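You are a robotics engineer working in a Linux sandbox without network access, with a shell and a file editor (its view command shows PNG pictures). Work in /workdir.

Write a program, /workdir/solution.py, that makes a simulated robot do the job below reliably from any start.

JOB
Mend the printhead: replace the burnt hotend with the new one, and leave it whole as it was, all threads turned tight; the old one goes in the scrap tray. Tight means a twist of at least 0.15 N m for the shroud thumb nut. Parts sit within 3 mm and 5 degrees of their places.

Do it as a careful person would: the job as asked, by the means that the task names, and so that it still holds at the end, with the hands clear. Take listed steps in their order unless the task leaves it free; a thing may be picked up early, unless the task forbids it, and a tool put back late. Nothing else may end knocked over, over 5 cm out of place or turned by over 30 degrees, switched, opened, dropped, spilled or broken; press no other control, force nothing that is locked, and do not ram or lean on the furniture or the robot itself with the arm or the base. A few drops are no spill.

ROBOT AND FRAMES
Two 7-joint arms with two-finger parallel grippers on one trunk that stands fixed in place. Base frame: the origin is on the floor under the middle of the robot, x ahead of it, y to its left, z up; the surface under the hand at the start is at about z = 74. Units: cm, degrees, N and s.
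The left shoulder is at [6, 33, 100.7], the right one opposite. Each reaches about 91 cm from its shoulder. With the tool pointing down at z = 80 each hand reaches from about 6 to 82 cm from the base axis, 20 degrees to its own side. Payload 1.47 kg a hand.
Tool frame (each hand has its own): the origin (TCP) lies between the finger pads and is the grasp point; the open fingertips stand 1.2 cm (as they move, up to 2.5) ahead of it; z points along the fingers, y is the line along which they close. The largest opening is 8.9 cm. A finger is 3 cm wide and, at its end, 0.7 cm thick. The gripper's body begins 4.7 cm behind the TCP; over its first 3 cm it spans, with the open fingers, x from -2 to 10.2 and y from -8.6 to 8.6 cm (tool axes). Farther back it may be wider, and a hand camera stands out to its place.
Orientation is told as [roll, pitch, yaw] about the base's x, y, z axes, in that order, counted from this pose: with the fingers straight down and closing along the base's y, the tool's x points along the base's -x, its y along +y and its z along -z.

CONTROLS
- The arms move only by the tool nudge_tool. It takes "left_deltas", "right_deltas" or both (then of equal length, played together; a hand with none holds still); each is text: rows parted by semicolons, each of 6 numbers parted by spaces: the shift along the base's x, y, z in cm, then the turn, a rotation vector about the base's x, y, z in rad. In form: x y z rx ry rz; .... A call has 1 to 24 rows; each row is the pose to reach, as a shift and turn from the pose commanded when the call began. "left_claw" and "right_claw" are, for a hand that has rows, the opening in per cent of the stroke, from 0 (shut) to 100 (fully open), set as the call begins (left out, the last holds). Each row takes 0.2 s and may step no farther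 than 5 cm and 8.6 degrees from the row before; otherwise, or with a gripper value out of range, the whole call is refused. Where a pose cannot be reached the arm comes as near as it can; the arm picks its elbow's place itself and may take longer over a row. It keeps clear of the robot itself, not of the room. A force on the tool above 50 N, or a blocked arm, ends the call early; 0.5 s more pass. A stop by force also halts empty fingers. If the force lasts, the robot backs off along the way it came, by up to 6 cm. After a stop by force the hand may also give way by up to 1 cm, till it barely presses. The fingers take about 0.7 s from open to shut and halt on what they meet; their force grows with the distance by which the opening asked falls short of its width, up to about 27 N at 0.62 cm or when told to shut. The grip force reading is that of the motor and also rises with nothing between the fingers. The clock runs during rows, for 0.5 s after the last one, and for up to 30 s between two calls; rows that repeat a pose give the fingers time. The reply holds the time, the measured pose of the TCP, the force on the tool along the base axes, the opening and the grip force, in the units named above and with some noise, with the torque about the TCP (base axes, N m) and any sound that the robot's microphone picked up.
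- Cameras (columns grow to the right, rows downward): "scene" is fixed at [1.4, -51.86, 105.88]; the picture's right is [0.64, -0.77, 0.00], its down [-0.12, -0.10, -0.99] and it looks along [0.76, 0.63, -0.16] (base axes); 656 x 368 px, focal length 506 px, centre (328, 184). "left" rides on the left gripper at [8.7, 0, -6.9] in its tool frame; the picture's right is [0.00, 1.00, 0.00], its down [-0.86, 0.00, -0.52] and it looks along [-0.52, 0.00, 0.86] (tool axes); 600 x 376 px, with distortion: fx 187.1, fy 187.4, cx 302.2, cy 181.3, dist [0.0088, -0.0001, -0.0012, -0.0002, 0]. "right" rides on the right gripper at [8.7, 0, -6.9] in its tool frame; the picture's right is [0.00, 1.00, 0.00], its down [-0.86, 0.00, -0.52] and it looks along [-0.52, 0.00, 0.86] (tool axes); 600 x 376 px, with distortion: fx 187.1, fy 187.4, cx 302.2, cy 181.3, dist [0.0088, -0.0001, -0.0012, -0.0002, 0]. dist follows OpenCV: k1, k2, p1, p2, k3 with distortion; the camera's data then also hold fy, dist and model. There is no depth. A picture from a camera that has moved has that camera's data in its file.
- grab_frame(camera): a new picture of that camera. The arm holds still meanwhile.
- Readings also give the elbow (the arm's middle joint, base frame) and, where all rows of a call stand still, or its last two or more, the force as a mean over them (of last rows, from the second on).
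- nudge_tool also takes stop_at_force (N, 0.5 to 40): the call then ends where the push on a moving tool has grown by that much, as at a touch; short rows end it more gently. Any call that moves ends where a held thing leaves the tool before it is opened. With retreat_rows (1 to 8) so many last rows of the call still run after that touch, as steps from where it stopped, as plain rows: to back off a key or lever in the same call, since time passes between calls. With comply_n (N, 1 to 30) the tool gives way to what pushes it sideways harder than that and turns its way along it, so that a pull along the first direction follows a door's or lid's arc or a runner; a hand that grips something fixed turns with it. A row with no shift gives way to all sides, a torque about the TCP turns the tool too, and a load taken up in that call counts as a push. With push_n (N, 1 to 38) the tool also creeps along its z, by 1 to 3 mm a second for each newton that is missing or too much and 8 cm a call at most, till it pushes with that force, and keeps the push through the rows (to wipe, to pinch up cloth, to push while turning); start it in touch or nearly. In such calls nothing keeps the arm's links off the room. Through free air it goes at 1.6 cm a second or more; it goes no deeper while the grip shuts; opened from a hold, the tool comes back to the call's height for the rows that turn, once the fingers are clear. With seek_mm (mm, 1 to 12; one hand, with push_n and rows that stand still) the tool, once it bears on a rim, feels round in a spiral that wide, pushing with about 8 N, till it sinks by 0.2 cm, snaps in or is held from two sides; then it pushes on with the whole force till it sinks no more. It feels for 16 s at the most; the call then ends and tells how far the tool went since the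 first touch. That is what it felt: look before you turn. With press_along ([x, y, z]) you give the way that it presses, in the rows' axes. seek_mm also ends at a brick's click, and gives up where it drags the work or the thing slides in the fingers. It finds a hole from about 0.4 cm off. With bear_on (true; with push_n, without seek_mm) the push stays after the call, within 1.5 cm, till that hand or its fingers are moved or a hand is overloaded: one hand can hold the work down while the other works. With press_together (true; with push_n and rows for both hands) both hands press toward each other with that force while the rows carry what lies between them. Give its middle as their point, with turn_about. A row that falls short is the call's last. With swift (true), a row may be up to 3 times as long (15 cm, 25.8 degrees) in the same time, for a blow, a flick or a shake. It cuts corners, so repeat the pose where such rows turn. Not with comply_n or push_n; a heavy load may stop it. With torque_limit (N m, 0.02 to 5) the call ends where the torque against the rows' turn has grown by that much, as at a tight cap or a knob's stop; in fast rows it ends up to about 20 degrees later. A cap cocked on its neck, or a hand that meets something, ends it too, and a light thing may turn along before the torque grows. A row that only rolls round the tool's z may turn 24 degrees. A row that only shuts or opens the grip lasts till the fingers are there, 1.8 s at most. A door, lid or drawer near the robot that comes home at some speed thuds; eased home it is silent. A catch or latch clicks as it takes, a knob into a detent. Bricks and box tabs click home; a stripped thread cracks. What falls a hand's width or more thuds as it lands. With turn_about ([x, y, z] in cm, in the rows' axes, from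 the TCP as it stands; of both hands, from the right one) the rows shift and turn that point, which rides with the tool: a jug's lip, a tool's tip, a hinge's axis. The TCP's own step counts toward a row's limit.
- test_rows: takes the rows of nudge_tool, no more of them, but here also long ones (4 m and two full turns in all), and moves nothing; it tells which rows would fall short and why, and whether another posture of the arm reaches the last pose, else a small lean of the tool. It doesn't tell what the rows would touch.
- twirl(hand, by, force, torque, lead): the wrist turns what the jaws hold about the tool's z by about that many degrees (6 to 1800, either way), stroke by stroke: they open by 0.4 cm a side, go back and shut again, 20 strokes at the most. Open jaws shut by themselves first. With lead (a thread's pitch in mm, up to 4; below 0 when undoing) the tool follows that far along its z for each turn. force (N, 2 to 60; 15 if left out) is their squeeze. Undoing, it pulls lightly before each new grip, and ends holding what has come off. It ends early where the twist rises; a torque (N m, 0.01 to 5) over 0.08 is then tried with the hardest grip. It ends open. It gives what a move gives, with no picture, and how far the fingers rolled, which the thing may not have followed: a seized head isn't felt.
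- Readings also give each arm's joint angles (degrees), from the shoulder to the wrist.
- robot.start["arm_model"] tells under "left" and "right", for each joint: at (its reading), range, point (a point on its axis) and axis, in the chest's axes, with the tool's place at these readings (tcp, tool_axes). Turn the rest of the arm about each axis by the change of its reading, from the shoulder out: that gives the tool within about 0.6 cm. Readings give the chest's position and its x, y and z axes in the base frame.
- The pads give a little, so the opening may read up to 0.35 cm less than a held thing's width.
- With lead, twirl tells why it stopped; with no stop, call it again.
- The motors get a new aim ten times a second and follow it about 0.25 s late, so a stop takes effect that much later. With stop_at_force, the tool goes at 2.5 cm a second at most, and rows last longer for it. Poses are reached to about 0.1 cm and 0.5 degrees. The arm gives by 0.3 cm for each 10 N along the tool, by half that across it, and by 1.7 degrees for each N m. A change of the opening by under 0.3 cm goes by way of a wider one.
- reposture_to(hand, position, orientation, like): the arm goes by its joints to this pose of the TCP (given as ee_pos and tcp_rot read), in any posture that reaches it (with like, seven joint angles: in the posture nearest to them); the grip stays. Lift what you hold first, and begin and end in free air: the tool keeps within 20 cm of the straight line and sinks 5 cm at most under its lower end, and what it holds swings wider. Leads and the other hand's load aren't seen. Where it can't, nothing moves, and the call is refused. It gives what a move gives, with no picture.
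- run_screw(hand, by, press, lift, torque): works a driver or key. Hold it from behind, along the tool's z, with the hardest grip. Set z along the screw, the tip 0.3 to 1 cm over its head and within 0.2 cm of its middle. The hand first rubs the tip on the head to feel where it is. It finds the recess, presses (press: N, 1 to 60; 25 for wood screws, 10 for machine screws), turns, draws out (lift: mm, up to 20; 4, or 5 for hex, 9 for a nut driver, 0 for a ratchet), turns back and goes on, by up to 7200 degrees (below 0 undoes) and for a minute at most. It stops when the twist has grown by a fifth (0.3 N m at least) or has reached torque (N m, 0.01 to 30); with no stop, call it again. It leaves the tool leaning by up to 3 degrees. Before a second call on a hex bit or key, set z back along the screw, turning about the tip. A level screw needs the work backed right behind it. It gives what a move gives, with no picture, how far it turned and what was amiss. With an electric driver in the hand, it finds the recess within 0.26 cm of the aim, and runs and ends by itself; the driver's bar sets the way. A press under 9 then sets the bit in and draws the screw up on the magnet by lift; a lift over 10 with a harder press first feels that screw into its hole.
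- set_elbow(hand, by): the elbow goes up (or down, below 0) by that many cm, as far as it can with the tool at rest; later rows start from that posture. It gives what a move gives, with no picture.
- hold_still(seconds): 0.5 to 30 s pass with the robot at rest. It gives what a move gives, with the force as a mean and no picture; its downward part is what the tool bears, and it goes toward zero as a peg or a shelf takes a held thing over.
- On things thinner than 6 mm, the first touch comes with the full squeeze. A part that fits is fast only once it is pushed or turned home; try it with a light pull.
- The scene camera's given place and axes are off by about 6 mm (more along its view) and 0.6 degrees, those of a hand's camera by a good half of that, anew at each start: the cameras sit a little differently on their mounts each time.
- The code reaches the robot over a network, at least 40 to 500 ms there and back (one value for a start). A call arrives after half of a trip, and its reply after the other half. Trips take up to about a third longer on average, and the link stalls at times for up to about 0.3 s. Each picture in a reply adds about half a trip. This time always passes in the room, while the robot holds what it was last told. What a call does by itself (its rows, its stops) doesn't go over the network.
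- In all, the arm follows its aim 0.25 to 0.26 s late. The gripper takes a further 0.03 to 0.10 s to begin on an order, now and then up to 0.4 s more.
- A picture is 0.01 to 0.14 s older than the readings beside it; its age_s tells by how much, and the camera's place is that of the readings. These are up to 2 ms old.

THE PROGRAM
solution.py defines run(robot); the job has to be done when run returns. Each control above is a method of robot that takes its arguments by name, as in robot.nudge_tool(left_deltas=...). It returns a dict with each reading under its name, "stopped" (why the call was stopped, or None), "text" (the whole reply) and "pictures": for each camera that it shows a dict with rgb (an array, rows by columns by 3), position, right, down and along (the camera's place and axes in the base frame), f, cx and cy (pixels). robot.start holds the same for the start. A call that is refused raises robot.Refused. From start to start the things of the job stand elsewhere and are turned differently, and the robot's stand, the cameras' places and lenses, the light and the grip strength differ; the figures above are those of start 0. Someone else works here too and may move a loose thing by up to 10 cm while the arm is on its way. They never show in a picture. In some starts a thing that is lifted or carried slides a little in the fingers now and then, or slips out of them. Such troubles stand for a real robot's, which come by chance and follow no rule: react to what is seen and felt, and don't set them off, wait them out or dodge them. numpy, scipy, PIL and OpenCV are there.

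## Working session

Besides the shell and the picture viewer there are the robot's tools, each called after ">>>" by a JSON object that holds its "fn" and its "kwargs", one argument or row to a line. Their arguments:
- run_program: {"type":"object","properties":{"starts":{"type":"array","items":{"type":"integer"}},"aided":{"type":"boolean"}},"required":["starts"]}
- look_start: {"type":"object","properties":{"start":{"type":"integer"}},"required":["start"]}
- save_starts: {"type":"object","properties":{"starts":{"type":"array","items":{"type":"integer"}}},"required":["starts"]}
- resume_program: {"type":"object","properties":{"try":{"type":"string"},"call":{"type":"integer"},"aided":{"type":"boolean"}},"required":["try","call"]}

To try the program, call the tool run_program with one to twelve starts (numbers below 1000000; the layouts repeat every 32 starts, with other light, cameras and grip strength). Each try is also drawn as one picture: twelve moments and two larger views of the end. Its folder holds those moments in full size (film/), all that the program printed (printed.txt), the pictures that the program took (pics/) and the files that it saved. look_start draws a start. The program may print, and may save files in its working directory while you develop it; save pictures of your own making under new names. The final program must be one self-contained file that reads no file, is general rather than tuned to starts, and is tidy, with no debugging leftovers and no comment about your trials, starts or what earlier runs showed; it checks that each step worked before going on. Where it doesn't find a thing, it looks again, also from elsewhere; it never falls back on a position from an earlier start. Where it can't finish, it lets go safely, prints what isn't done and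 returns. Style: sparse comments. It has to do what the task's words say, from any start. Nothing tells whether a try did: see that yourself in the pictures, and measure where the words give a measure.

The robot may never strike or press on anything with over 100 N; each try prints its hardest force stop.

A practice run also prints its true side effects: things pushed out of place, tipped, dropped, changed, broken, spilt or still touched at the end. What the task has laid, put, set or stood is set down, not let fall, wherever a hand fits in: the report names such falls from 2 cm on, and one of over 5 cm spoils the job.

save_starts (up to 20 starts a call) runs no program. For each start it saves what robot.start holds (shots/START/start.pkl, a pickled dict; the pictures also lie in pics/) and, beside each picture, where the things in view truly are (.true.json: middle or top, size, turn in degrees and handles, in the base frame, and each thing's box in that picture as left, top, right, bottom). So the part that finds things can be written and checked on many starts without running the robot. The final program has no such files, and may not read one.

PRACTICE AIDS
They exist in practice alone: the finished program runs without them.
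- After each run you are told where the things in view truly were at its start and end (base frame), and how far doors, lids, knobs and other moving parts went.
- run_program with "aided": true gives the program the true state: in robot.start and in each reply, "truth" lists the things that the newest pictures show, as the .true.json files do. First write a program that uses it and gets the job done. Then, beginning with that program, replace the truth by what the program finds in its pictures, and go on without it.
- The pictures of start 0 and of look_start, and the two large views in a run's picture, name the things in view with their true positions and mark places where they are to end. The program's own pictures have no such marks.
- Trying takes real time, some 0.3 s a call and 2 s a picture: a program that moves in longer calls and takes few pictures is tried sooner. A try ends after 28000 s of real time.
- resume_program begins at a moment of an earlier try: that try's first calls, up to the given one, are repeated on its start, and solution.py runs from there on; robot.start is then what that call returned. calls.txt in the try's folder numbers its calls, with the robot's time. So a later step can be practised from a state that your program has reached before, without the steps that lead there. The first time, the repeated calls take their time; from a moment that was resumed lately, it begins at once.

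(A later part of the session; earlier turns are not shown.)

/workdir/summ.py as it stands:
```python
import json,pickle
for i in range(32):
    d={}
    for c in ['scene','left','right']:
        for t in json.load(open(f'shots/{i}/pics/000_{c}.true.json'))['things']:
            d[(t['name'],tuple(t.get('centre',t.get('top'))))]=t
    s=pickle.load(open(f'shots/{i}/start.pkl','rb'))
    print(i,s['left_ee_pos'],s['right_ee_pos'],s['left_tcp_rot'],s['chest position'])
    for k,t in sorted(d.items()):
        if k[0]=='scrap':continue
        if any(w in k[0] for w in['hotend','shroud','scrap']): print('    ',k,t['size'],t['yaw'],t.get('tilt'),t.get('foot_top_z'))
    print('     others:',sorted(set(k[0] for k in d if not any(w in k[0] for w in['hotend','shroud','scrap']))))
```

View /workdir/v/scenes0.png

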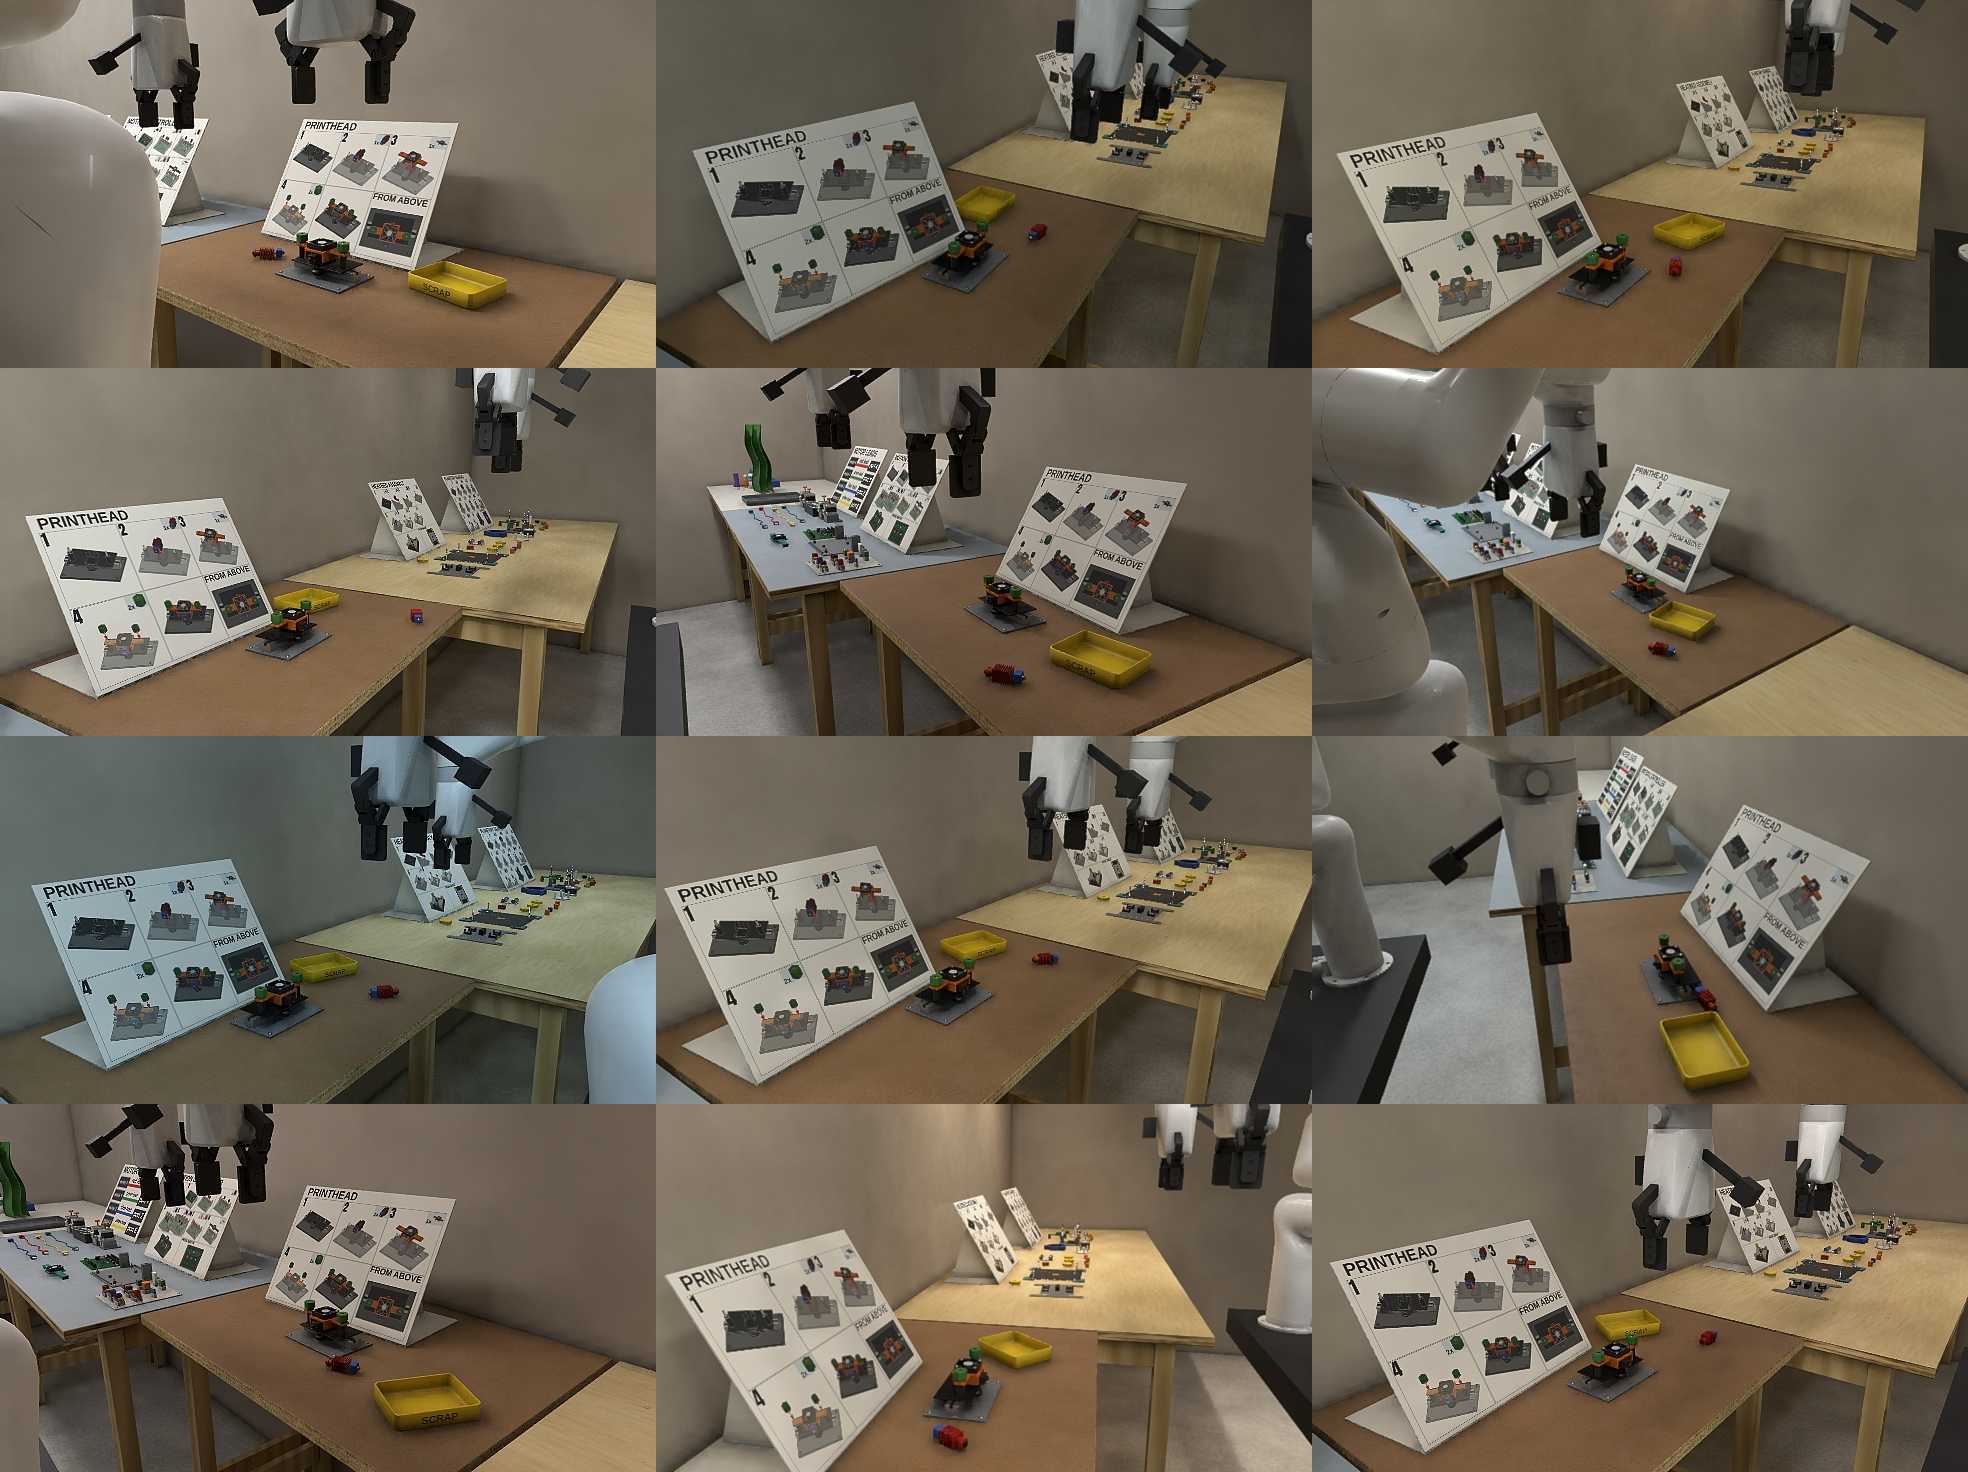

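View /workdir/v/a.png

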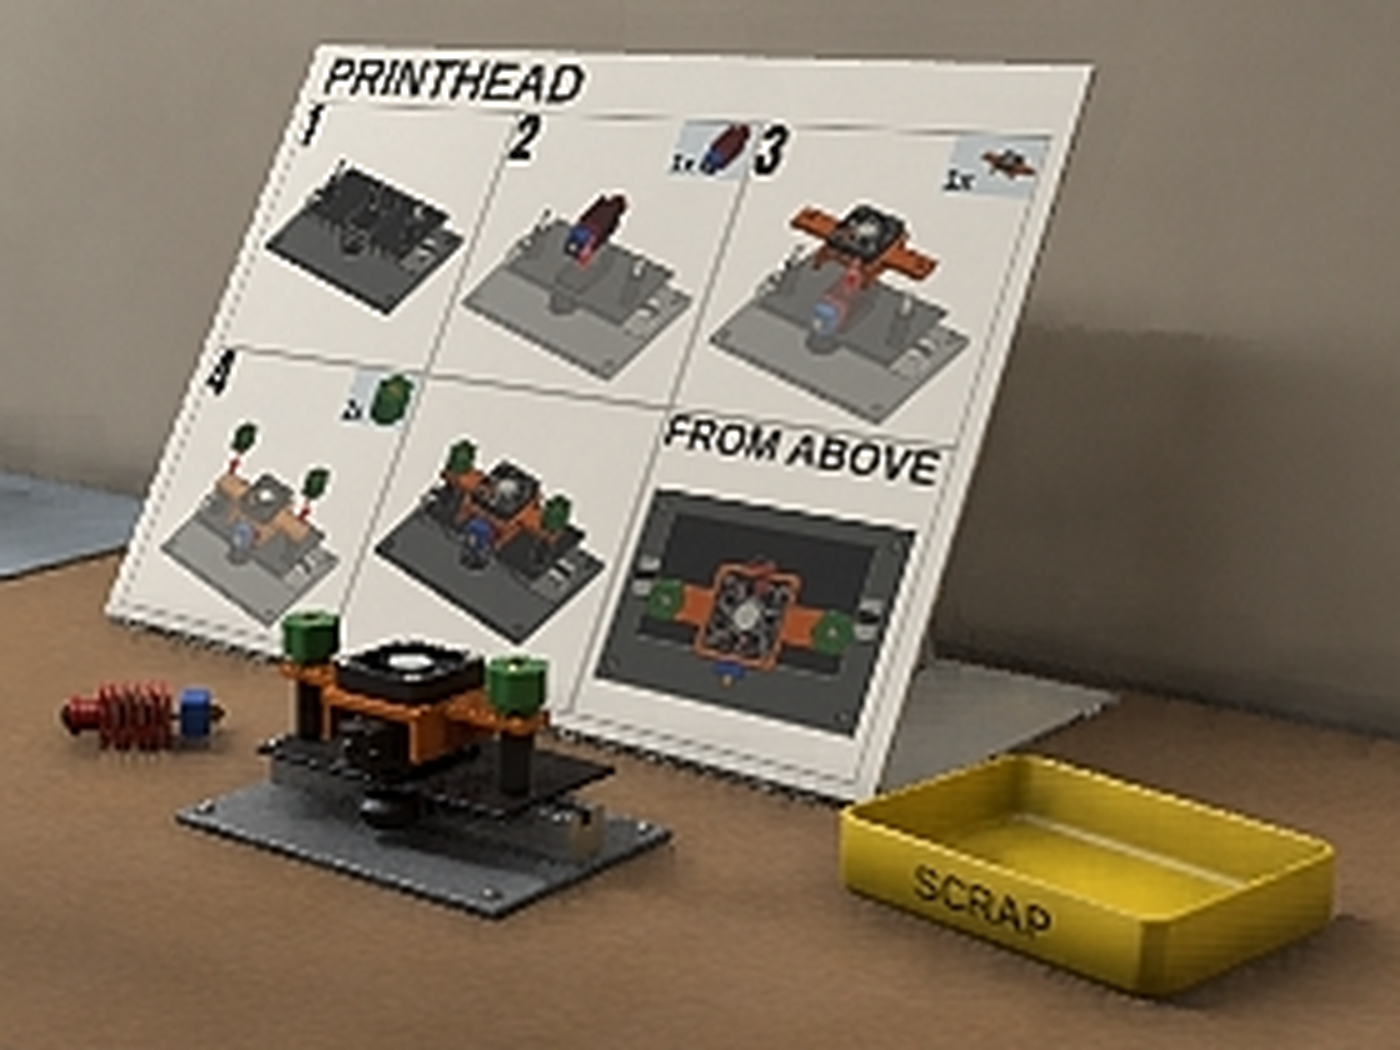

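```bash
cd /workdir && cat > lib0.py <<'E'
import numpy as np, pickle, time
from scipy.spatial.transform import Rotation as Rot
R0=np.diag([-1.,1.,-1.])
def ori(yaw=0,pitch=0,roll=0):
    return Rot.from_euler('z',yaw,degrees=True).as_matrix()@Rot.from_euler('xy',[roll,pitch],degrees=True).as_matrix()@R0
class Arm:
    def __init__(s,robot,hand):
        s.r=robot;s.h=hand;s.last=robot.start;s.n=0
    def pose(s):
        return np.array(s.last[s.h+'_ee_pos'],float),Rot.from_euler('xyz',s.last[s.h+'_tcp_rot'],degrees=True).as_matrix()@R0
    def rows(s,rows,claw=None,**kw):
        a={s.h+'_deltas':';'.join(' '.join('%.4f'%v for v in r) for r in rows)}
        if claw is not None:a[s.h+'_claw']=claw
        s.last=s.r.nudge_tool(**a,**kw);return s.last
    def go(s,p,R=None,claw=None,step=3.0,**kw):
        while True:
            p0,Rc=s.pose()
            d=np.array(p,float)-p0
            w=np.zeros(3) if R is None else Rot.from_matrix(R@Rc.T).as_rotvec()
            n=int(max(1,np.ceil(np.linalg.norm(d)/step),np.ceil(np.degrees(np.linalg.norm(w))/8)))
            m=min(n,24)
            s.rows([np.r_[d,w]*(i+1)/n for i in range(m)],claw,**kw)
            if m==n or s.last['stopped']:return s.last
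    def show(s,tag=''):
        l=s.last;h=s.h
        print(tag,'t',l['time'],l[h+'_ee_pos'],l[h+'_tcp_rot'],'F',l[h+'_ft_force'],'T',l[h+'_torque'],'w',l[h+'_gripper_width'],'g',l[h+'_grasp_force'],'J',l[h+'_joint angles'],'stop',l['stopped'])
    def snap(s,name):
        f=s.r.grab_frame(camera=s.h)
        pickle.dump({'pic':f['pictures'][s.h],'state':{k:v for k,v in s.last.items() if k!='pictures'},'f':{k:v for k,v in f.items() if k!='pictures'}},open(name+'.pkl','wb'))
        return f
def truth(robot,name):
    return [t for t in robot.start['truth'] if t['name']==name]
E
cat > exp1.py <<'E'
def run(robot):
    print(robot.start['truth'])
    print([m for m in dir(robot) if not m.startswith('_')])
    a=Arm(robot,'left')
    c=np.array(truth(robot,'fan shroud')[0]['centre'])
    a.go(c+[-6,0,16],ori(0));a.show()
    print(a.last['text']);print(list(a.last.keys()),list(a.last['pictures'].keys()))
    f=a.snap('v0');print(f['text'],list(f.keys()))
    a.go(c+[0,0,6],ori(0));a.show();a.snap('v1')
    a.go(c+[4,0,6],ori(0));a.show();a.snap('v2')
    a.go(c+[0,0,6],ori(0));a.show()
    a.go(c+[0,0,6],ori(60));a.show();a.snap('v3')
    a.go(c+[0,0,6],ori(-60));a.show();a.snap('v4')
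    a.go(c+[-4,0,6],ori(0,0));a.show();a.snap('v5')
    a.go(c+[-6,0,3],ori(0,-25));a.show();a.snap('v6')
    a.go(c+[-6,0,10],ori(0,0));a.show()
    h=np.array(truth(robot,'new hotend')[0]['centre'])
    a.go(h+[0,0,14],ori(0));a.show();a.snap('v7')
    a.go(h+[0,0,4],ori(-47));a.show();a.snap('v8')
    a.go(h+[0,0,4],ori(43));a.show();a.snap('v9')
    a.go(h+[0,0,14],ori(0));a.show()
E
cat lib0.py exp1.py > solution.py
```

```text
(no output)
```

>>> {"fn": "run_program", "kwargs": {
  "starts": [0],
  "aided": true
}}

```text
start 0: the program ran to its end; ended at 28 s after 23 calls; force stops 0; side effects: none; picture: runs/003_start0/film.png
truly, at the start (base frame, cm): new hotend middle [68.1, 21.1, 75.1], turned 43.0 degrees; fan shroud middle [66.5, 5.5, 79.1], turned -90.0 degrees; shroud thumb nut middle [66.5, 10.3, 80.4], turned -90.0 degrees; shroud thumb nut middle [66.5, 0.7, 80.4], turned -90.0 degrees; burnt hotend middle [66.2, 5.5, 78.0], turned -90.0 degrees; scrap top [75.1, -16.0, 74.4], turned -101.0 degrees; stepper driver module middle [48.4, 55.0, 75.9], turned 90.0 degrees; stepper driver module middle [44.2, 55.0, 75.9], turned -90.0 degrees; scrap tray middle [75.1, -16.0, 75.4], turned -101.0 degrees
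truly, at the end (base frame, cm): new hotend middle [68.1, 21.1, 75.1], turned 43.0 degrees; fan shroud middle [66.5, 5.5, 79.1], turned -90.0 degrees; shroud thumb nut middle [66.5, 10.3, 80.4], turned -90.0 degrees; shroud thumb nut middle [66.5, 0.7, 80.4], turned -90.0 degrees; burnt hotend middle [66.2, 5.5, 78.0], turned -90.0 degrees; scrap top [75.1, -16.0, 74.4], turned -101.0 degrees; leaflet middle [88.4, 14.6, 87.3], turned -91.0 degrees; scrap tray middle [75.1, -16.0, 75.4], turned -101.0 degrees; terminal plug middle [56.8, 59.5, 75.8], turned -90.0 degrees
 -360.0]
chest position: [-0.02, 0.0, 100.7]
chest axes: [[1.0, 0.0, 0.0], [0.0, 1.0, 0.0], [0.0, 0.0, 1.0]]
['stopped', 'text', 'time', 'left_ee_pos', 'left_tcp_rot', 'left_ft_force', 'left_torque', 'left_gripper_width', 'left_grasp_force', 'left_joint angles', 'left_elbow', 'right_ee_pos', 'right_tcp_rot', 'right_ft_force', 'right_torque', 'right_gripper_width', 'right_grasp_force', 'right_joint angles', 'right_elbow', "left joints allow a turn about the tool's z of", 'chest position', 'chest axes', 'truth', 'pictures'] []
taken ['stopped', 'text', 'taken', 'truth', 'pictures']
 t 4.0 [66.52, 5.45, 85.04] [0.0, 0.1, 0.0] F [0.4, 0.1, -0.6] T [-0.02, -0.02, 0.0] w 8.85 g 0.2 J [48.7, 53.1, -41.0, 68.0, 33.8, 70.6, -171.5] stop None
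 t 5.3 [70.44, 5.45, 85.26] [0.0, 0.0, 0.0] F [0.2, -0.2, 0.1] T [0.03, -0.02, 0.0] w 8.85 g 0.0 J [39.0, 62.2, -37.9, 47.9, 33.7, 78.2, -168.7] stop None
 t 6.8 [66.46, 5.5, 85.09] [-0.2, -0.1, 0.0] F [0.3, 0.5, 0.1] T [0.01, -0.01, -0.01] w 8.85 g 0.0 J [48.1, 52.1, -39.4, 68.9, 32.4, 69.5, -171.2] stop None
 t 9.1 [66.55, 5.55, 85.08] [0.0, -0.1, 60.0] F [0.7, -0.2, 0.2] T [0.0, 0.01, -0.03] w 8.85 g 0.0 J [52.4, 56.1, -48.9, 67.7, 40.8, 73.0, -114.4] stop None
 t 13.1 [66.69, 5.74, 85.22] [0.0, -0.1, -48.3] F [0.4, -0.9, 0.7] T [0.04, 0.03, -0.02] w 8.85 g 0.0 J [-12.4, 83.9, 96.5, 64.8, -87.1, 98.4, -175.4] stop None
 t 15.4 [62.37, 5.41, 84.92] [0.0, 0.0, -0.1] F [-0.6, 0.5, 0.0] T [0.04, 0.03, -0.01] w 8.85 g 0.0 J [-19.2, 84.2, 96.9, 79.0, -85.6, 97.9, -119.7] stop None
 t 17.1 [60.47, 5.53, 82.16] [0.2, -24.7, 0.0] F [-0.2, 0.2, 0.2] T [-0.02, 0.02, 0.04] w 8.85 g 0.0 J [-32.9, 83.5, 90.6, 109.5, -107.9, 83.1, -101.6] stop None
 t 18.9 [60.48, 5.39, 89.05] [0.1, -0.2, -0.2] F [0.4, -0.3, -0.2] T [-0.01, 0.01, 0.0] w 8.85 g 0.1 J [-20.8, 80.3, 99.2, 81.9, -81.8, 100.3, -117.6] stop None
 t 20.8 [68.16, 21.08, 89.04] [-0.3, 0.0, -0.1] F [-0.5, -0.6, -0.7] T [0.01, -0.01, 0.01] w 8.85 g 0.2 J [-31.9, 81.5, 100.0, 74.2, -84.1, 101.7, -136.5] stop None
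 t 22.8 [68.11, 21.2, 80.51] [0.0, 0.1, -40.6] F [0.5, -0.7, 0.1] T [-0.01, 0.01, 0.02] w 8.85 g 0.0 J [-34.2, 88.9, 95.7, 79.0, -90.0, 95.9, -175.7] stop None
 t 25.9 [68.06, 21.1, 79.12] [0.1, -0.1, 43.3] F [-0.2, 0.1, 0.0] T [0.0, 0.01, 0.01] w 8.85 g 0.1 J [-34.3, 90.3, 95.1, 79.6, -91.4, 95.0, -91.5] stop None
 t 28.0 [68.12, 21.13, 89.19] [0.1, 0.0, -0.1] F [-0.3, -0.2, 1.3] T [-0.02, 0.04, 0.02] w 8.85 g 0.0 J [-31.7, 82.4, 101.4, 74.3, -85.7, 103.0, -136.3] stop None
```

```bash
cd /workdir && ls runs/003_start0 runs/003_start0/pics; head -c 3500 runs/003_start0/printed.txt | tail -c 2200; cat runs/003_start0/calls.txt | cut -c1-150 | head -8; grep -o '"name": "leaflet[^}]*}' -r shots/11/pics/*.json | head -2
```

```text
runs/003_start0:
calls.txt
film
film.png
pics
printed.txt
solution.py
v0.pkl
v1.pkl
v2.pkl
v3.pkl
v4.pkl
v5.pkl
v6.pkl
v7.pkl
v8.pkl
v9.pkl

runs/003_start0/pics:
000_left.json
000_left.png
000_right.json
000_right.png
000_scene.json
000_scene.png
002_left.json
002_left.png
004_left.json
004_left.png
007_left.json
007_left.png
010_left.json
010_left.png
013_left.json
013_left.png
015_left.json
015_left.png
017_left.json
017_left.png
021_left.json
021_left.png
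023_left.json
023_left.png
026_left.json
026_left.png
 36.7, -47.1, 80.1, 26.9, 74.9, -168.5] stop None
time: 2.2
left_ee_pos: [60.49, 5.55, 95.01]
left_tcp_rot: [0.1, 0.1, 0.1]
left_ft_force: [0.1, 0.5, 0.3]
left_torque: [0.0, 0.04, 0.02]
left_gripper_width: 8.85
left_grasp_force: 0.0
left_joint angles: [59.8, 36.7, -47.1, 80.1, 26.9, 74.9, -168.5]
left_elbow: [19.37, 17.23, 122.25]
right_ee_pos: [42.75, -17.69, 105.98]
right_tcp_rot: [0.0, 0.0, 0.1]
right_ft_force: [-0.4, -0.4, -0.1]
right_torque: [0.03, -0.01, 0.02]
right_gripper_width: 8.86
right_grasp_force: 0.1
right_joint angles: [65.7, -20.3, -36.2, 117.7, -12.1, 79.1, -146.5]
right_elbow: [6.35, -39.87, 129.47]
left joints allow a turn about the tool's z of: [10.0, -360.0]
chest position: [-0.02, 0.0, 100.7]
chest axes: [[1.0, 0.0, 0.0], [0.0, 1.0, 0.0], [0.0, 0.0, 1.0]]
['stopped', 'text', 'time', 'left_ee_pos', 'left_tcp_rot', 'left_ft_force', 'left_torque', 'left_gripper_width', 'left_grasp_force', 'left_joint angles', 'left_elbow', 'right_ee_pos', 'right_tcp_rot', 'right_ft_force', 'right_torque', 'right_gripper_width', 'right_grasp_force', 'right_joint angles', 'right_elbow', "left joints allow a turn about the tool's z of", 'chest position', 'chest axes', 'truth', 'pictures'] []
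taken ['stopped', 'text', 'taken', 'truth', 'pictures']
 t 4.0 [66.52, 5.45, 85.04] [0.0, 0.1, 0.0] F [0.4, 0.1, -0.6] T [-0.02, -0.02, 0.0] w 8.85 g 0.2 J [48.7, 53.1, -41.0, 68.0, 33.8, 70.6, -171.5] stop None
 t 5.3 [70.44, 5.45, 85.26] [0.0, 0.0, 0.0] F [0.2, -0.2, 0.1] T [0.03, -0.02, 0.0] w 8.85 g 0.0 J [39.0, 62.2, -37.9, 47.9, 33.7, 78.2, -168.7] stop None
 t 6.8 [66.46, 5.5, 85.09] [-0.2, -0.1, 0.0] F [0.3, 0.5, 0.1] T [0.01, -0.01, -0.01] w 8.85 g 0.0 J [48.1, 52.1, -39.4, 68.9, 32.4, 69.5, -171.2] stop None
 t 9.1 [66.55, 5.55, 85.08] [0.0, -0.1, 60.0] F [0.7, -0.2, 0.2] T [0.0, 0.01, -0.03] w 8.85 g 0.0 J [52.4, 56.1, -48.9, 67.7, 40.8, 73.0, -114.4] stop None
 t 13.1 [66.69, 5.74, 85.22] [0.0, -0.1, -48.3] F [0.4, -0.9, 0.7] T [0.04, 0.03, -0.02] w 8.85 g 0.0 J [-12.4, 83.9, 96.5, 64.8, -87.1, 98.4, -175.4] stop None
 t 15.4 [62.37, 5.41, 84.92] [0.0, 0.0, -0.1] F [-0.6, 0.5, 0.0] T [0.04, 0.03, -0.01] w 8.85 g 0.0 J [-19.2, 84.2, 96.9, 79.0, -85.6, 97.9, -119.7]1 2.2 s nudge_tool
2 2.4 s grab_frame
3 4.0 s nudge_tool
4 4.2 s grab_frame
5 5.3 s nudge_tool
6 5.5 s grab_frame
7 6.8 s nudge_tool
8 9.1 s nudge_tool
shots/11/pics/000_left.true.json:"name": "leaflet", "centre": [85.8, 25.3, 87.3], "size": [42.0, 19.3, 26.5], "yaw": -82.0, "tilt": 0, "foot_top_z": [74.0, 100.5], "box": [224, 228, 420, 336]}
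shots/11/pics/000_right.true.json:"name": "leaflet", "centre": [85.8, 25.3, 87.3], "size": [42.0, 19.3, 26.5], "yaw": -82.0, "tilt": 0, "foot_top_z": [74.0, 100.5], "box": [370, 231, 621, 381]}
```

```bash
cd /workdir && cat > mont.py <<'E'
import sys,pickle
from PIL import Image
# usage: mont.py out cols scale crop(x0,y0,x1,y1 or -) files...
out,cols,sc,crop=sys.argv[1],int(sys.argv[2]),float(sys.argv[3]),sys.argv[4]
ims=[]
for f in sys.argv[5:]:
    im=Image.fromarray(pickle.load(open(f,'rb'))['pic']['rgb']) if f.endswith('pkl') else Image.open(f).convert('RGB')
    if crop!='-': im=im.crop(tuple(map(int,crop.split(','))))
    ims.append(im.resize((int(im.width*sc),int(im.height*sc)),Image.BICUBIC))
w=max(i.width for i in ims);h=max(i.height for i in ims)
W=Image.new('RGB',(w*cols,h*((len(ims)+cols-1)//cols)))
for j,im in enumerate(ims):W.paste(im,(w*(j%cols),h*(j//cols)))
W.save(out)
E
R=runs/003_start0; python3 mont.py v/a.png 3 1 - $R/v{0,1,2,3,4,5,6,7,8}.pkl;  python3 mont.py v/b.png 2 3.2 170,90,440,290 $R/v{1,2,5,6}.pkl
```

```text
(no output)
```

View /workdir/v/a.png

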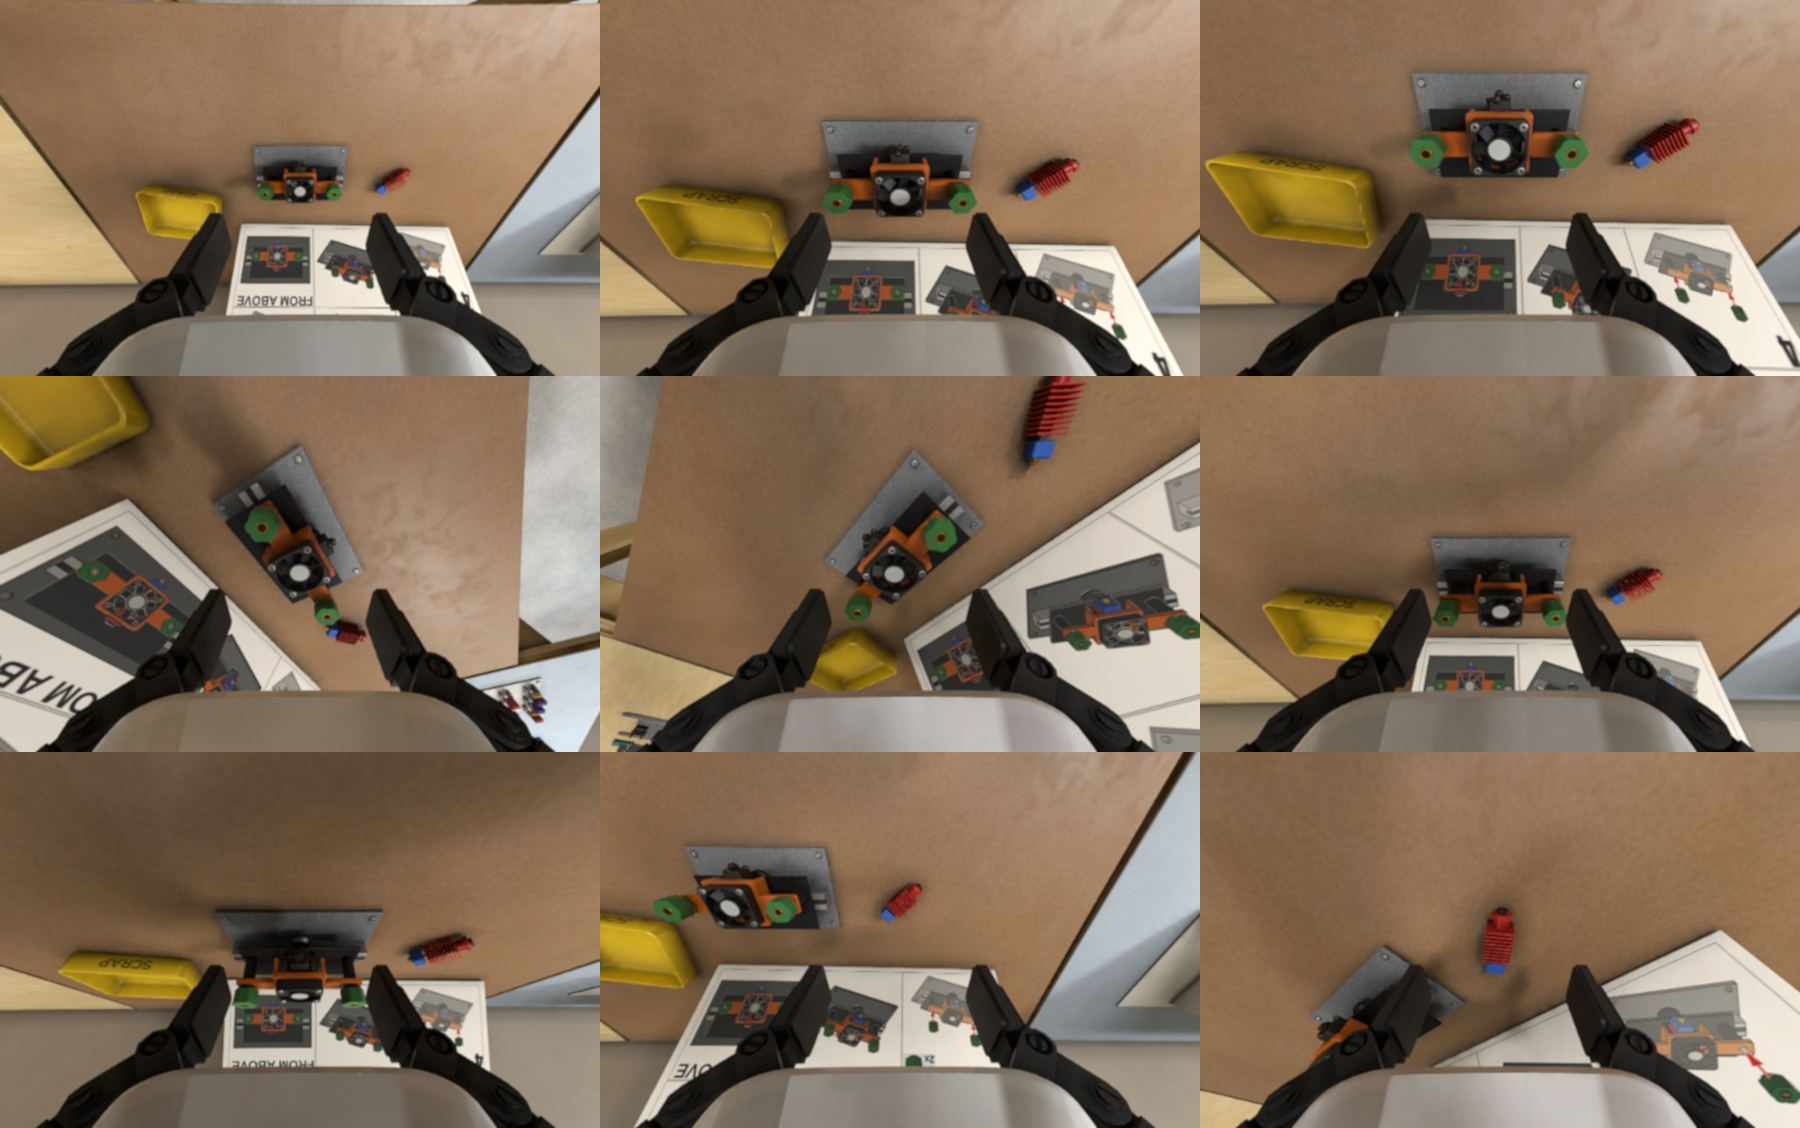

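View /workdir/v/b.png

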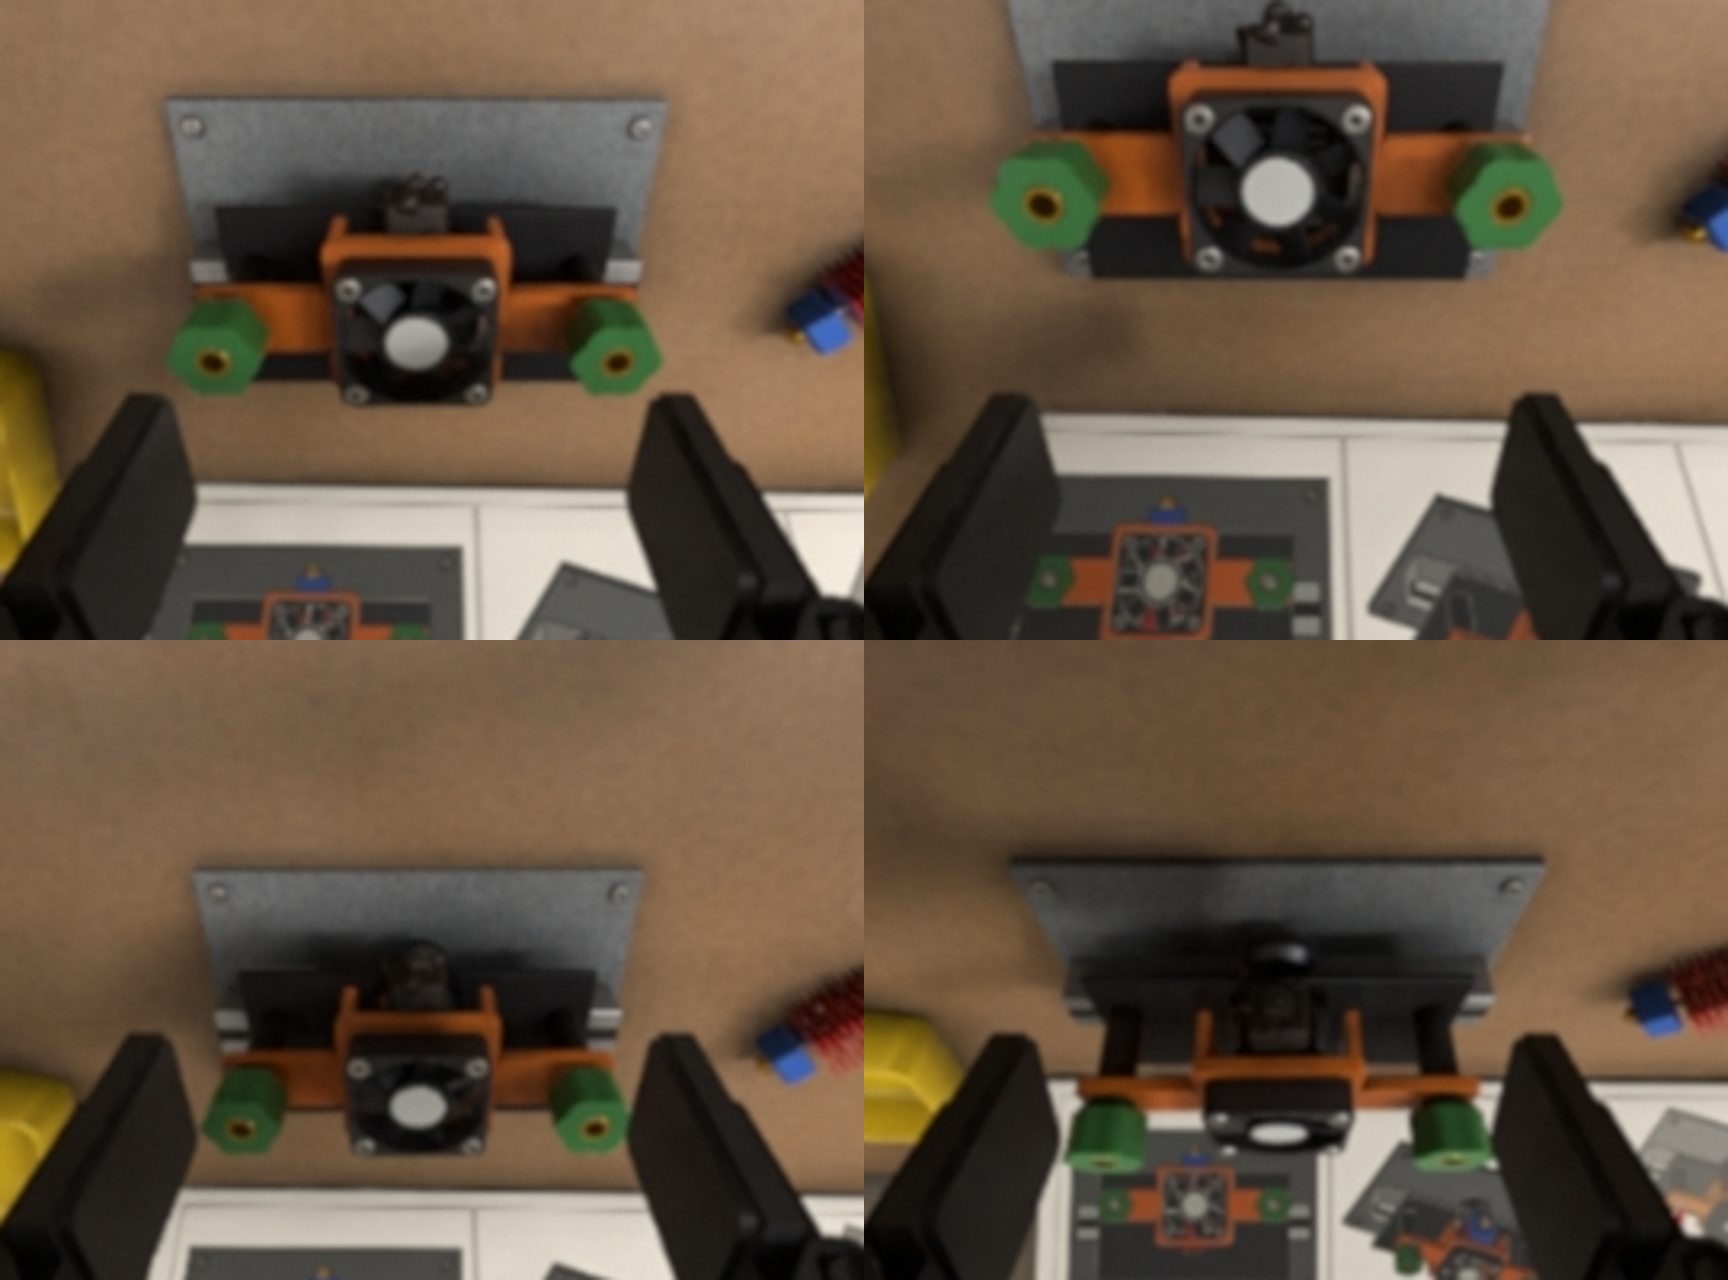

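```bash
cd /workdir
cat > exp2.py <<'E'
def run(robot):
    a=Arm(robot,'left')
    c=np.array(truth(robot,'fan shroud')[0]['centre'])
    a.go([54,18,82],ori(20));a.show()
    for cl in (100,70,50,35,22,0):
        a.go([54,18,77.5],ori(20),claw=cl);a.rows([[0]*6]*4);a.show('claw%d'%cl)
        a.snap('f%d'%cl)
        a.rows([[0,0,-0.1*(i+1),0,0,0] for i in range(24)],stop_at_force=3);a.show(' touch')
        a.last=robot.hold_still(seconds=0.5);a.show(' rest')
    a.go([54,18,87],ori(20),claw=45)
    n=c+[0,4.8,0]
    a.go([n[0],n[1],85],ori(90));a.go([n[0],n[1],85],ori(90));a.show();a.snap('n0')
    a.go([n[0],n[1],82.5],ori(90),stop_at_force=5);a.show();a.snap('n1')
    a.last=robot.twirl(hand='left',by=-360,force=30,lead=-0.8);print(a.last['text']);a.snap('n2')
    print(a.last['truth'])
E
cat lib0.py exp2.py > solution.py
```

```text
(no output)
```

>>> {"fn": "run_program", "kwargs": {
  "starts": [0],
  "aided": true
}}

```text
start 0: the program ran to its end; ended at 81 s after 39 calls; force stops 0; side effects: none; picture: runs/004_start0/film.png
truly, at the start (base frame, cm): new hotend middle [68.1, 21.1, 75.1], turned 43.0 degrees; fan shroud middle [66.5, 5.5, 79.1], turned -90.0 degrees; shroud thumb nut middle [66.5, 10.3, 80.4], turned -90.0 degrees; shroud thumb nut middle [66.5, 0.7, 80.4], turned -90.0 degrees; burnt hotend middle [66.2, 5.5, 78.0], turned -90.0 degrees; scrap top [75.1, -16.0, 74.4], turned -101.0 degrees; stepper driver module middle [48.4, 55.0, 75.9], turned 90.0 degrees; stepper driver module middle [44.2, 55.0, 75.9], turned -90.0 degrees; scrap tray middle [75.1, -16.0, 75.4], turned -101.0 degrees
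truly, at the end (base frame, cm): new hotend middle [68.1, 21.1, 75.1], turned 43.0 degrees; fan shroud middle [66.5, 5.5, 79.1], turned -90.0 degrees; shroud thumb nut middle [66.5, 10.3, 80.5], turned -90.0 degrees; shroud thumb nut middle [66.5, 0.7, 80.4], turned -90.0 degrees; burnt hotend middle [66.2, 5.5, 78.0], turned -90.0 degrees; scrap top [75.1, -16.0, 74.4], turned -101.0 degrees; leaflet middle [88.4, 14.6, 87.3], turned -91.0 degrees; scrap tray middle [75.1, -16.0, 75.4], turned -101.0 degrees
40.1, 119.7, 32.2, 39.1, -164.8] stop stopped in row 13 (left hand): the force on the tool changed by as much as was asked; the commanded pose now lies on the row's line, as far along as the tool got
 rest t 48.8 [53.99, 18.0, 76.44] [0.1, -0.4, 20.0] F [-0.5, -0.6, 0.2] T [-0.02, 0.01, -0.01] w 0.01 g 21.3 J [56.6, 32.0, -40.1, 119.7, 32.2, 39.1, -164.8] stop None
 t 53.8 [66.46, 10.21, 85.07] [-0.4, 0.0, 90.1] F [-0.2, -1.0, 0.7] T [0.01, 0.01, -0.04] w 3.97 g 0.0 J [52.4, 52.1, -49.6, 76.0, 39.8, 69.3, -89.4] stop None
 t 55.7 [66.61, 10.35, 82.5] [0.0, 0.3, 89.7] F [-0.2, -0.6, 0.0] T [-0.01, -0.01, 0.01] w 3.97 g 0.0 J [51.2, 53.9, -47.7, 76.4, 40.8, 67.1, -90.6] stop None
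time: 80.6
left_ee_pos: [66.51, 10.25, 82.67]
left_tcp_rot: [-0.1, -0.1, -90.0]
left_ft_force: [-0.2, -0.9, -0.1]
left_mean force: [-0.13, 0.05, -0.22]
left_torque: [-0.02, -0.01, 0.02]
left_gripper_width: 3.3
left_grasp_force: 0.1
left_joint angles: [52.8, 55.2, -50.7, 76.1, 43.2, 68.6, 88.9]
left_elbow: [25.03, 14.98, 114.77]
right_ee_pos: [42.76, -17.7, 105.98]
right_tcp_rot: [0.0, 0.0, 0.0]
right_ft_force: [0.7, -0.1, 0.1]
right_mean force: [0.0, -0.27, 0.15]
right_torque: [0.02, 0.01, -0.01]
right_gripper_width: 8.86
right_grasp_force: 0.0
right_joint angles: [65.7, -20.3, -36.2, 117.7, -12.0, 79.1, -146.6]
right_elbow: [6.6, -39.69, 129.87]
chest position: [-0.02, 0.0, 100.7]
chest axes: [[1.0, 0.0, 0.0], [0.0, 1.0, 0.0], [0.0, 0.0, 1.0]]
fingers rolled: -360.0
strokes: 3
[{'name': 'new hotend', 'centre': [68.1, 21.1, 75.1], 'size': [2.2, 6.4, 2.2], 'yaw': 43.0, 'tilt': 0, 'foot_top_z': [74.0, 76.2]}, {'name': 'fan shroud', 'centre': [66.5, 5.5, 79.1], 'size': [11.4, 4.6, 2.8], 'yaw': -90.0, 'tilt': 0, 'foot_top_z': [77.7, 80.5]}, {'name': 'shroud thumb nut', 'centre': [66.5, 10.3, 80.5], 'size': [2.2, 2.2, 1.7], 'yaw': -90.0, 'tilt': 0, 'foot_top_z': [79.6, 81.3]}, {'name': 'shroud thumb nut', 'centre': [66.5, 0.7, 80.4], 'size': [2.2, 2.2, 1.7], 'yaw': -90.0, 'tilt': 0, 'foot_top_z': [79.5, 81.2]}, {'name': 'burnt hotend', 'centre': [66.2, 5.5, 78.0], 'size': [2.2, 6.4, 2.2], 'yaw': -90.0, 'tilt': 0, 'foot_top_z': [76.9, 79.1]}, {'name': 'scrap', 'top': [75.1, -16.0, 74.4], 'size': [12.4, 9.4], 'yaw': -101.0}, {'name': 'leaflet', 'centre': [88.4, 14.6, 87.3], 'size': [42.0, 19.3, 26.5], 'yaw': -91.0, 'tilt': 0, 'foot_top_z': [74.0, 100.5]}, {'name': 'scrap tray', 'centre': [75.1, -16.0, 75.4], 'size': [13.0, 10.0, 2.8], 'yaw': -101.0, 'tilt': 0, 'foot_top_z': [74.0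, 76.8]}]
```

```bash
cd /workdir && R=runs/004_start0; grep -E "claw|touch|rest" $R/printed.txt | cut -c1-125; python3 mont.py v/a.png 3 2 170,130,440,340 $R/f{100,50,22,0}.pkl $R/n{0,1,2}.pkl
```

```text
claw100 t 4.7 [54.04, 18.03, 77.51] [-0.1, 0.1, 20.0] F [0.4, 0.0, 0.1] T [0.0, 0.0, -0.02] w 8.85 g 0.1 J [60.0, 32.2, -44.3
 touch t 10.7 [54.07, 18.05, 75.22] [0.0, 0.1, 20.0] F [0.1, 0.8, 2.1] T [-0.02, 0.01, 0.03] w 8.85 g 0.2 J [57.5, 34.9, -41.
 rest t 11.8 [54.07, 18.05, 75.22] [-0.1, 0.1, 20.0] F [1.0, 0.4, 0.5] T [0.0, -0.01, 0.03] w 8.85 g 0.3 J [57.4, 34.9, -41.1
claw70 t 14.6 [53.99, 18.03, 77.46] [0.1, -0.4, 20.0] F [-1.4, -0.6, 0.8] T [0.03, 0.02, -0.02] w 6.23 g 0.0 J [59.6, 31.8, -
 touch t 18.9 [54.04, 17.97, 76.07] [0.1, -0.4, 20.0] F [0.2, -1.4, -0.3] T [0.03, -0.01, 0.01] w 6.23 g 0.3 J [58.0, 33.4, -
 rest t 20.0 [54.04, 17.99, 76.07] [0.1, -0.4, 20.0] F [-0.7, -0.6, 0.0] T [0.0, -0.01, -0.05] w 6.23 g 0.0 J [58.0, 33.4, -4
claw50 t 22.8 [53.93, 17.92, 77.49] [-0.1, 0.1, 20.0] F [-1.2, 0.7, -0.8] T [-0.01, 0.01, 0.0] w 4.42 g 0.1 J [58.7, 31.5, -4
 touch t 26.6 [53.93, 17.99, 76.36] [0.0, 0.1, 20.0] F [-0.7, 0.3, 0.7] T [0.07, -0.01, 0.01] w 4.42 g 0.1 J [57.5, 32.7, -41
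 rest t 27.8 [53.93, 17.99, 76.36] [-0.1, 0.1, 20.0] F [-0.6, 0.8, 1.0] T [0.01, 0.03, 0.01] w 4.42 g 0.4 J [57.5, 32.7, -41.
claw35 t 30.6 [54.07, 17.96, 77.52] [-0.1, 0.1, 20.0] F [0.1, 0.5, 0.1] T [0.01, 0.02, 0.02] w 3.07 g 0.0 J [58.1, 31.4, -42.
 touch t 33.9 [54.03, 17.99, 76.52] [0.0, 0.1, 20.0] F [-0.2, 0.9, 0.9] T [0.01, -0.03, 0.0] w 3.12 g 0.6 J [57.0, 32.5, -40.
 rest t 35.0 [54.03, 17.98, 76.52] [-0.1, 0.1, 20.0] F [0.0, -0.4, 0.0] T [0.04, -0.01, 0.01] w 3.12 g 0.1 J [57.0, 32.5, -40
claw22 t 37.3 [53.95, 18.07, 77.43] [-0.1, 0.1, 20.0] F [0.8, 0.0, 0.2] T [-0.01, 0.02, 0.0] w 1.91 g 0.1 J [57.7, 31.1, -41.
 touch t 40.7 [54.02, 18.04, 76.52] [0.0, 0.1, 20.0] F [0.0, -0.4, 0.5] T [-0.01, 0.0, 0.0] w 1.91 g 0.0 J [56.7, 32.2, -40.4
 rest t 41.8 [54.03, 18.05, 76.52] [0.0, 0.1, 20.0] F [-0.9, -0.3, 0.9] T [0.02, 0.06, 0.02] w 1.91 g 0.0 J [56.6, 32.2, -40.
claw0 t 44.1 [53.93, 17.98, 77.52] [0.1, -0.4, 20.0] F [-0.1, -0.1, -0.3] T [0.0, 0.0, -0.02] w 0.01 g 20.9 J [57.9, 30.8, -4
 touch t 47.6 [54.0, 17.99, 76.44] [0.1, -0.3, 20.0] F [0.3, -0.7, -0.1] T [0.0, 0.03, 0.01] w 0.01 g 21.5 J [56.6, 32.1, -40
 rest t 48.8 [53.99, 18.0, 76.44] [0.1, -0.4, 20.0] F [-0.5, -0.6, 0.2] T [-0.02, 0.01, -0.01] w 0.01 g 21.3 J [56.6, 32.0, -
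```

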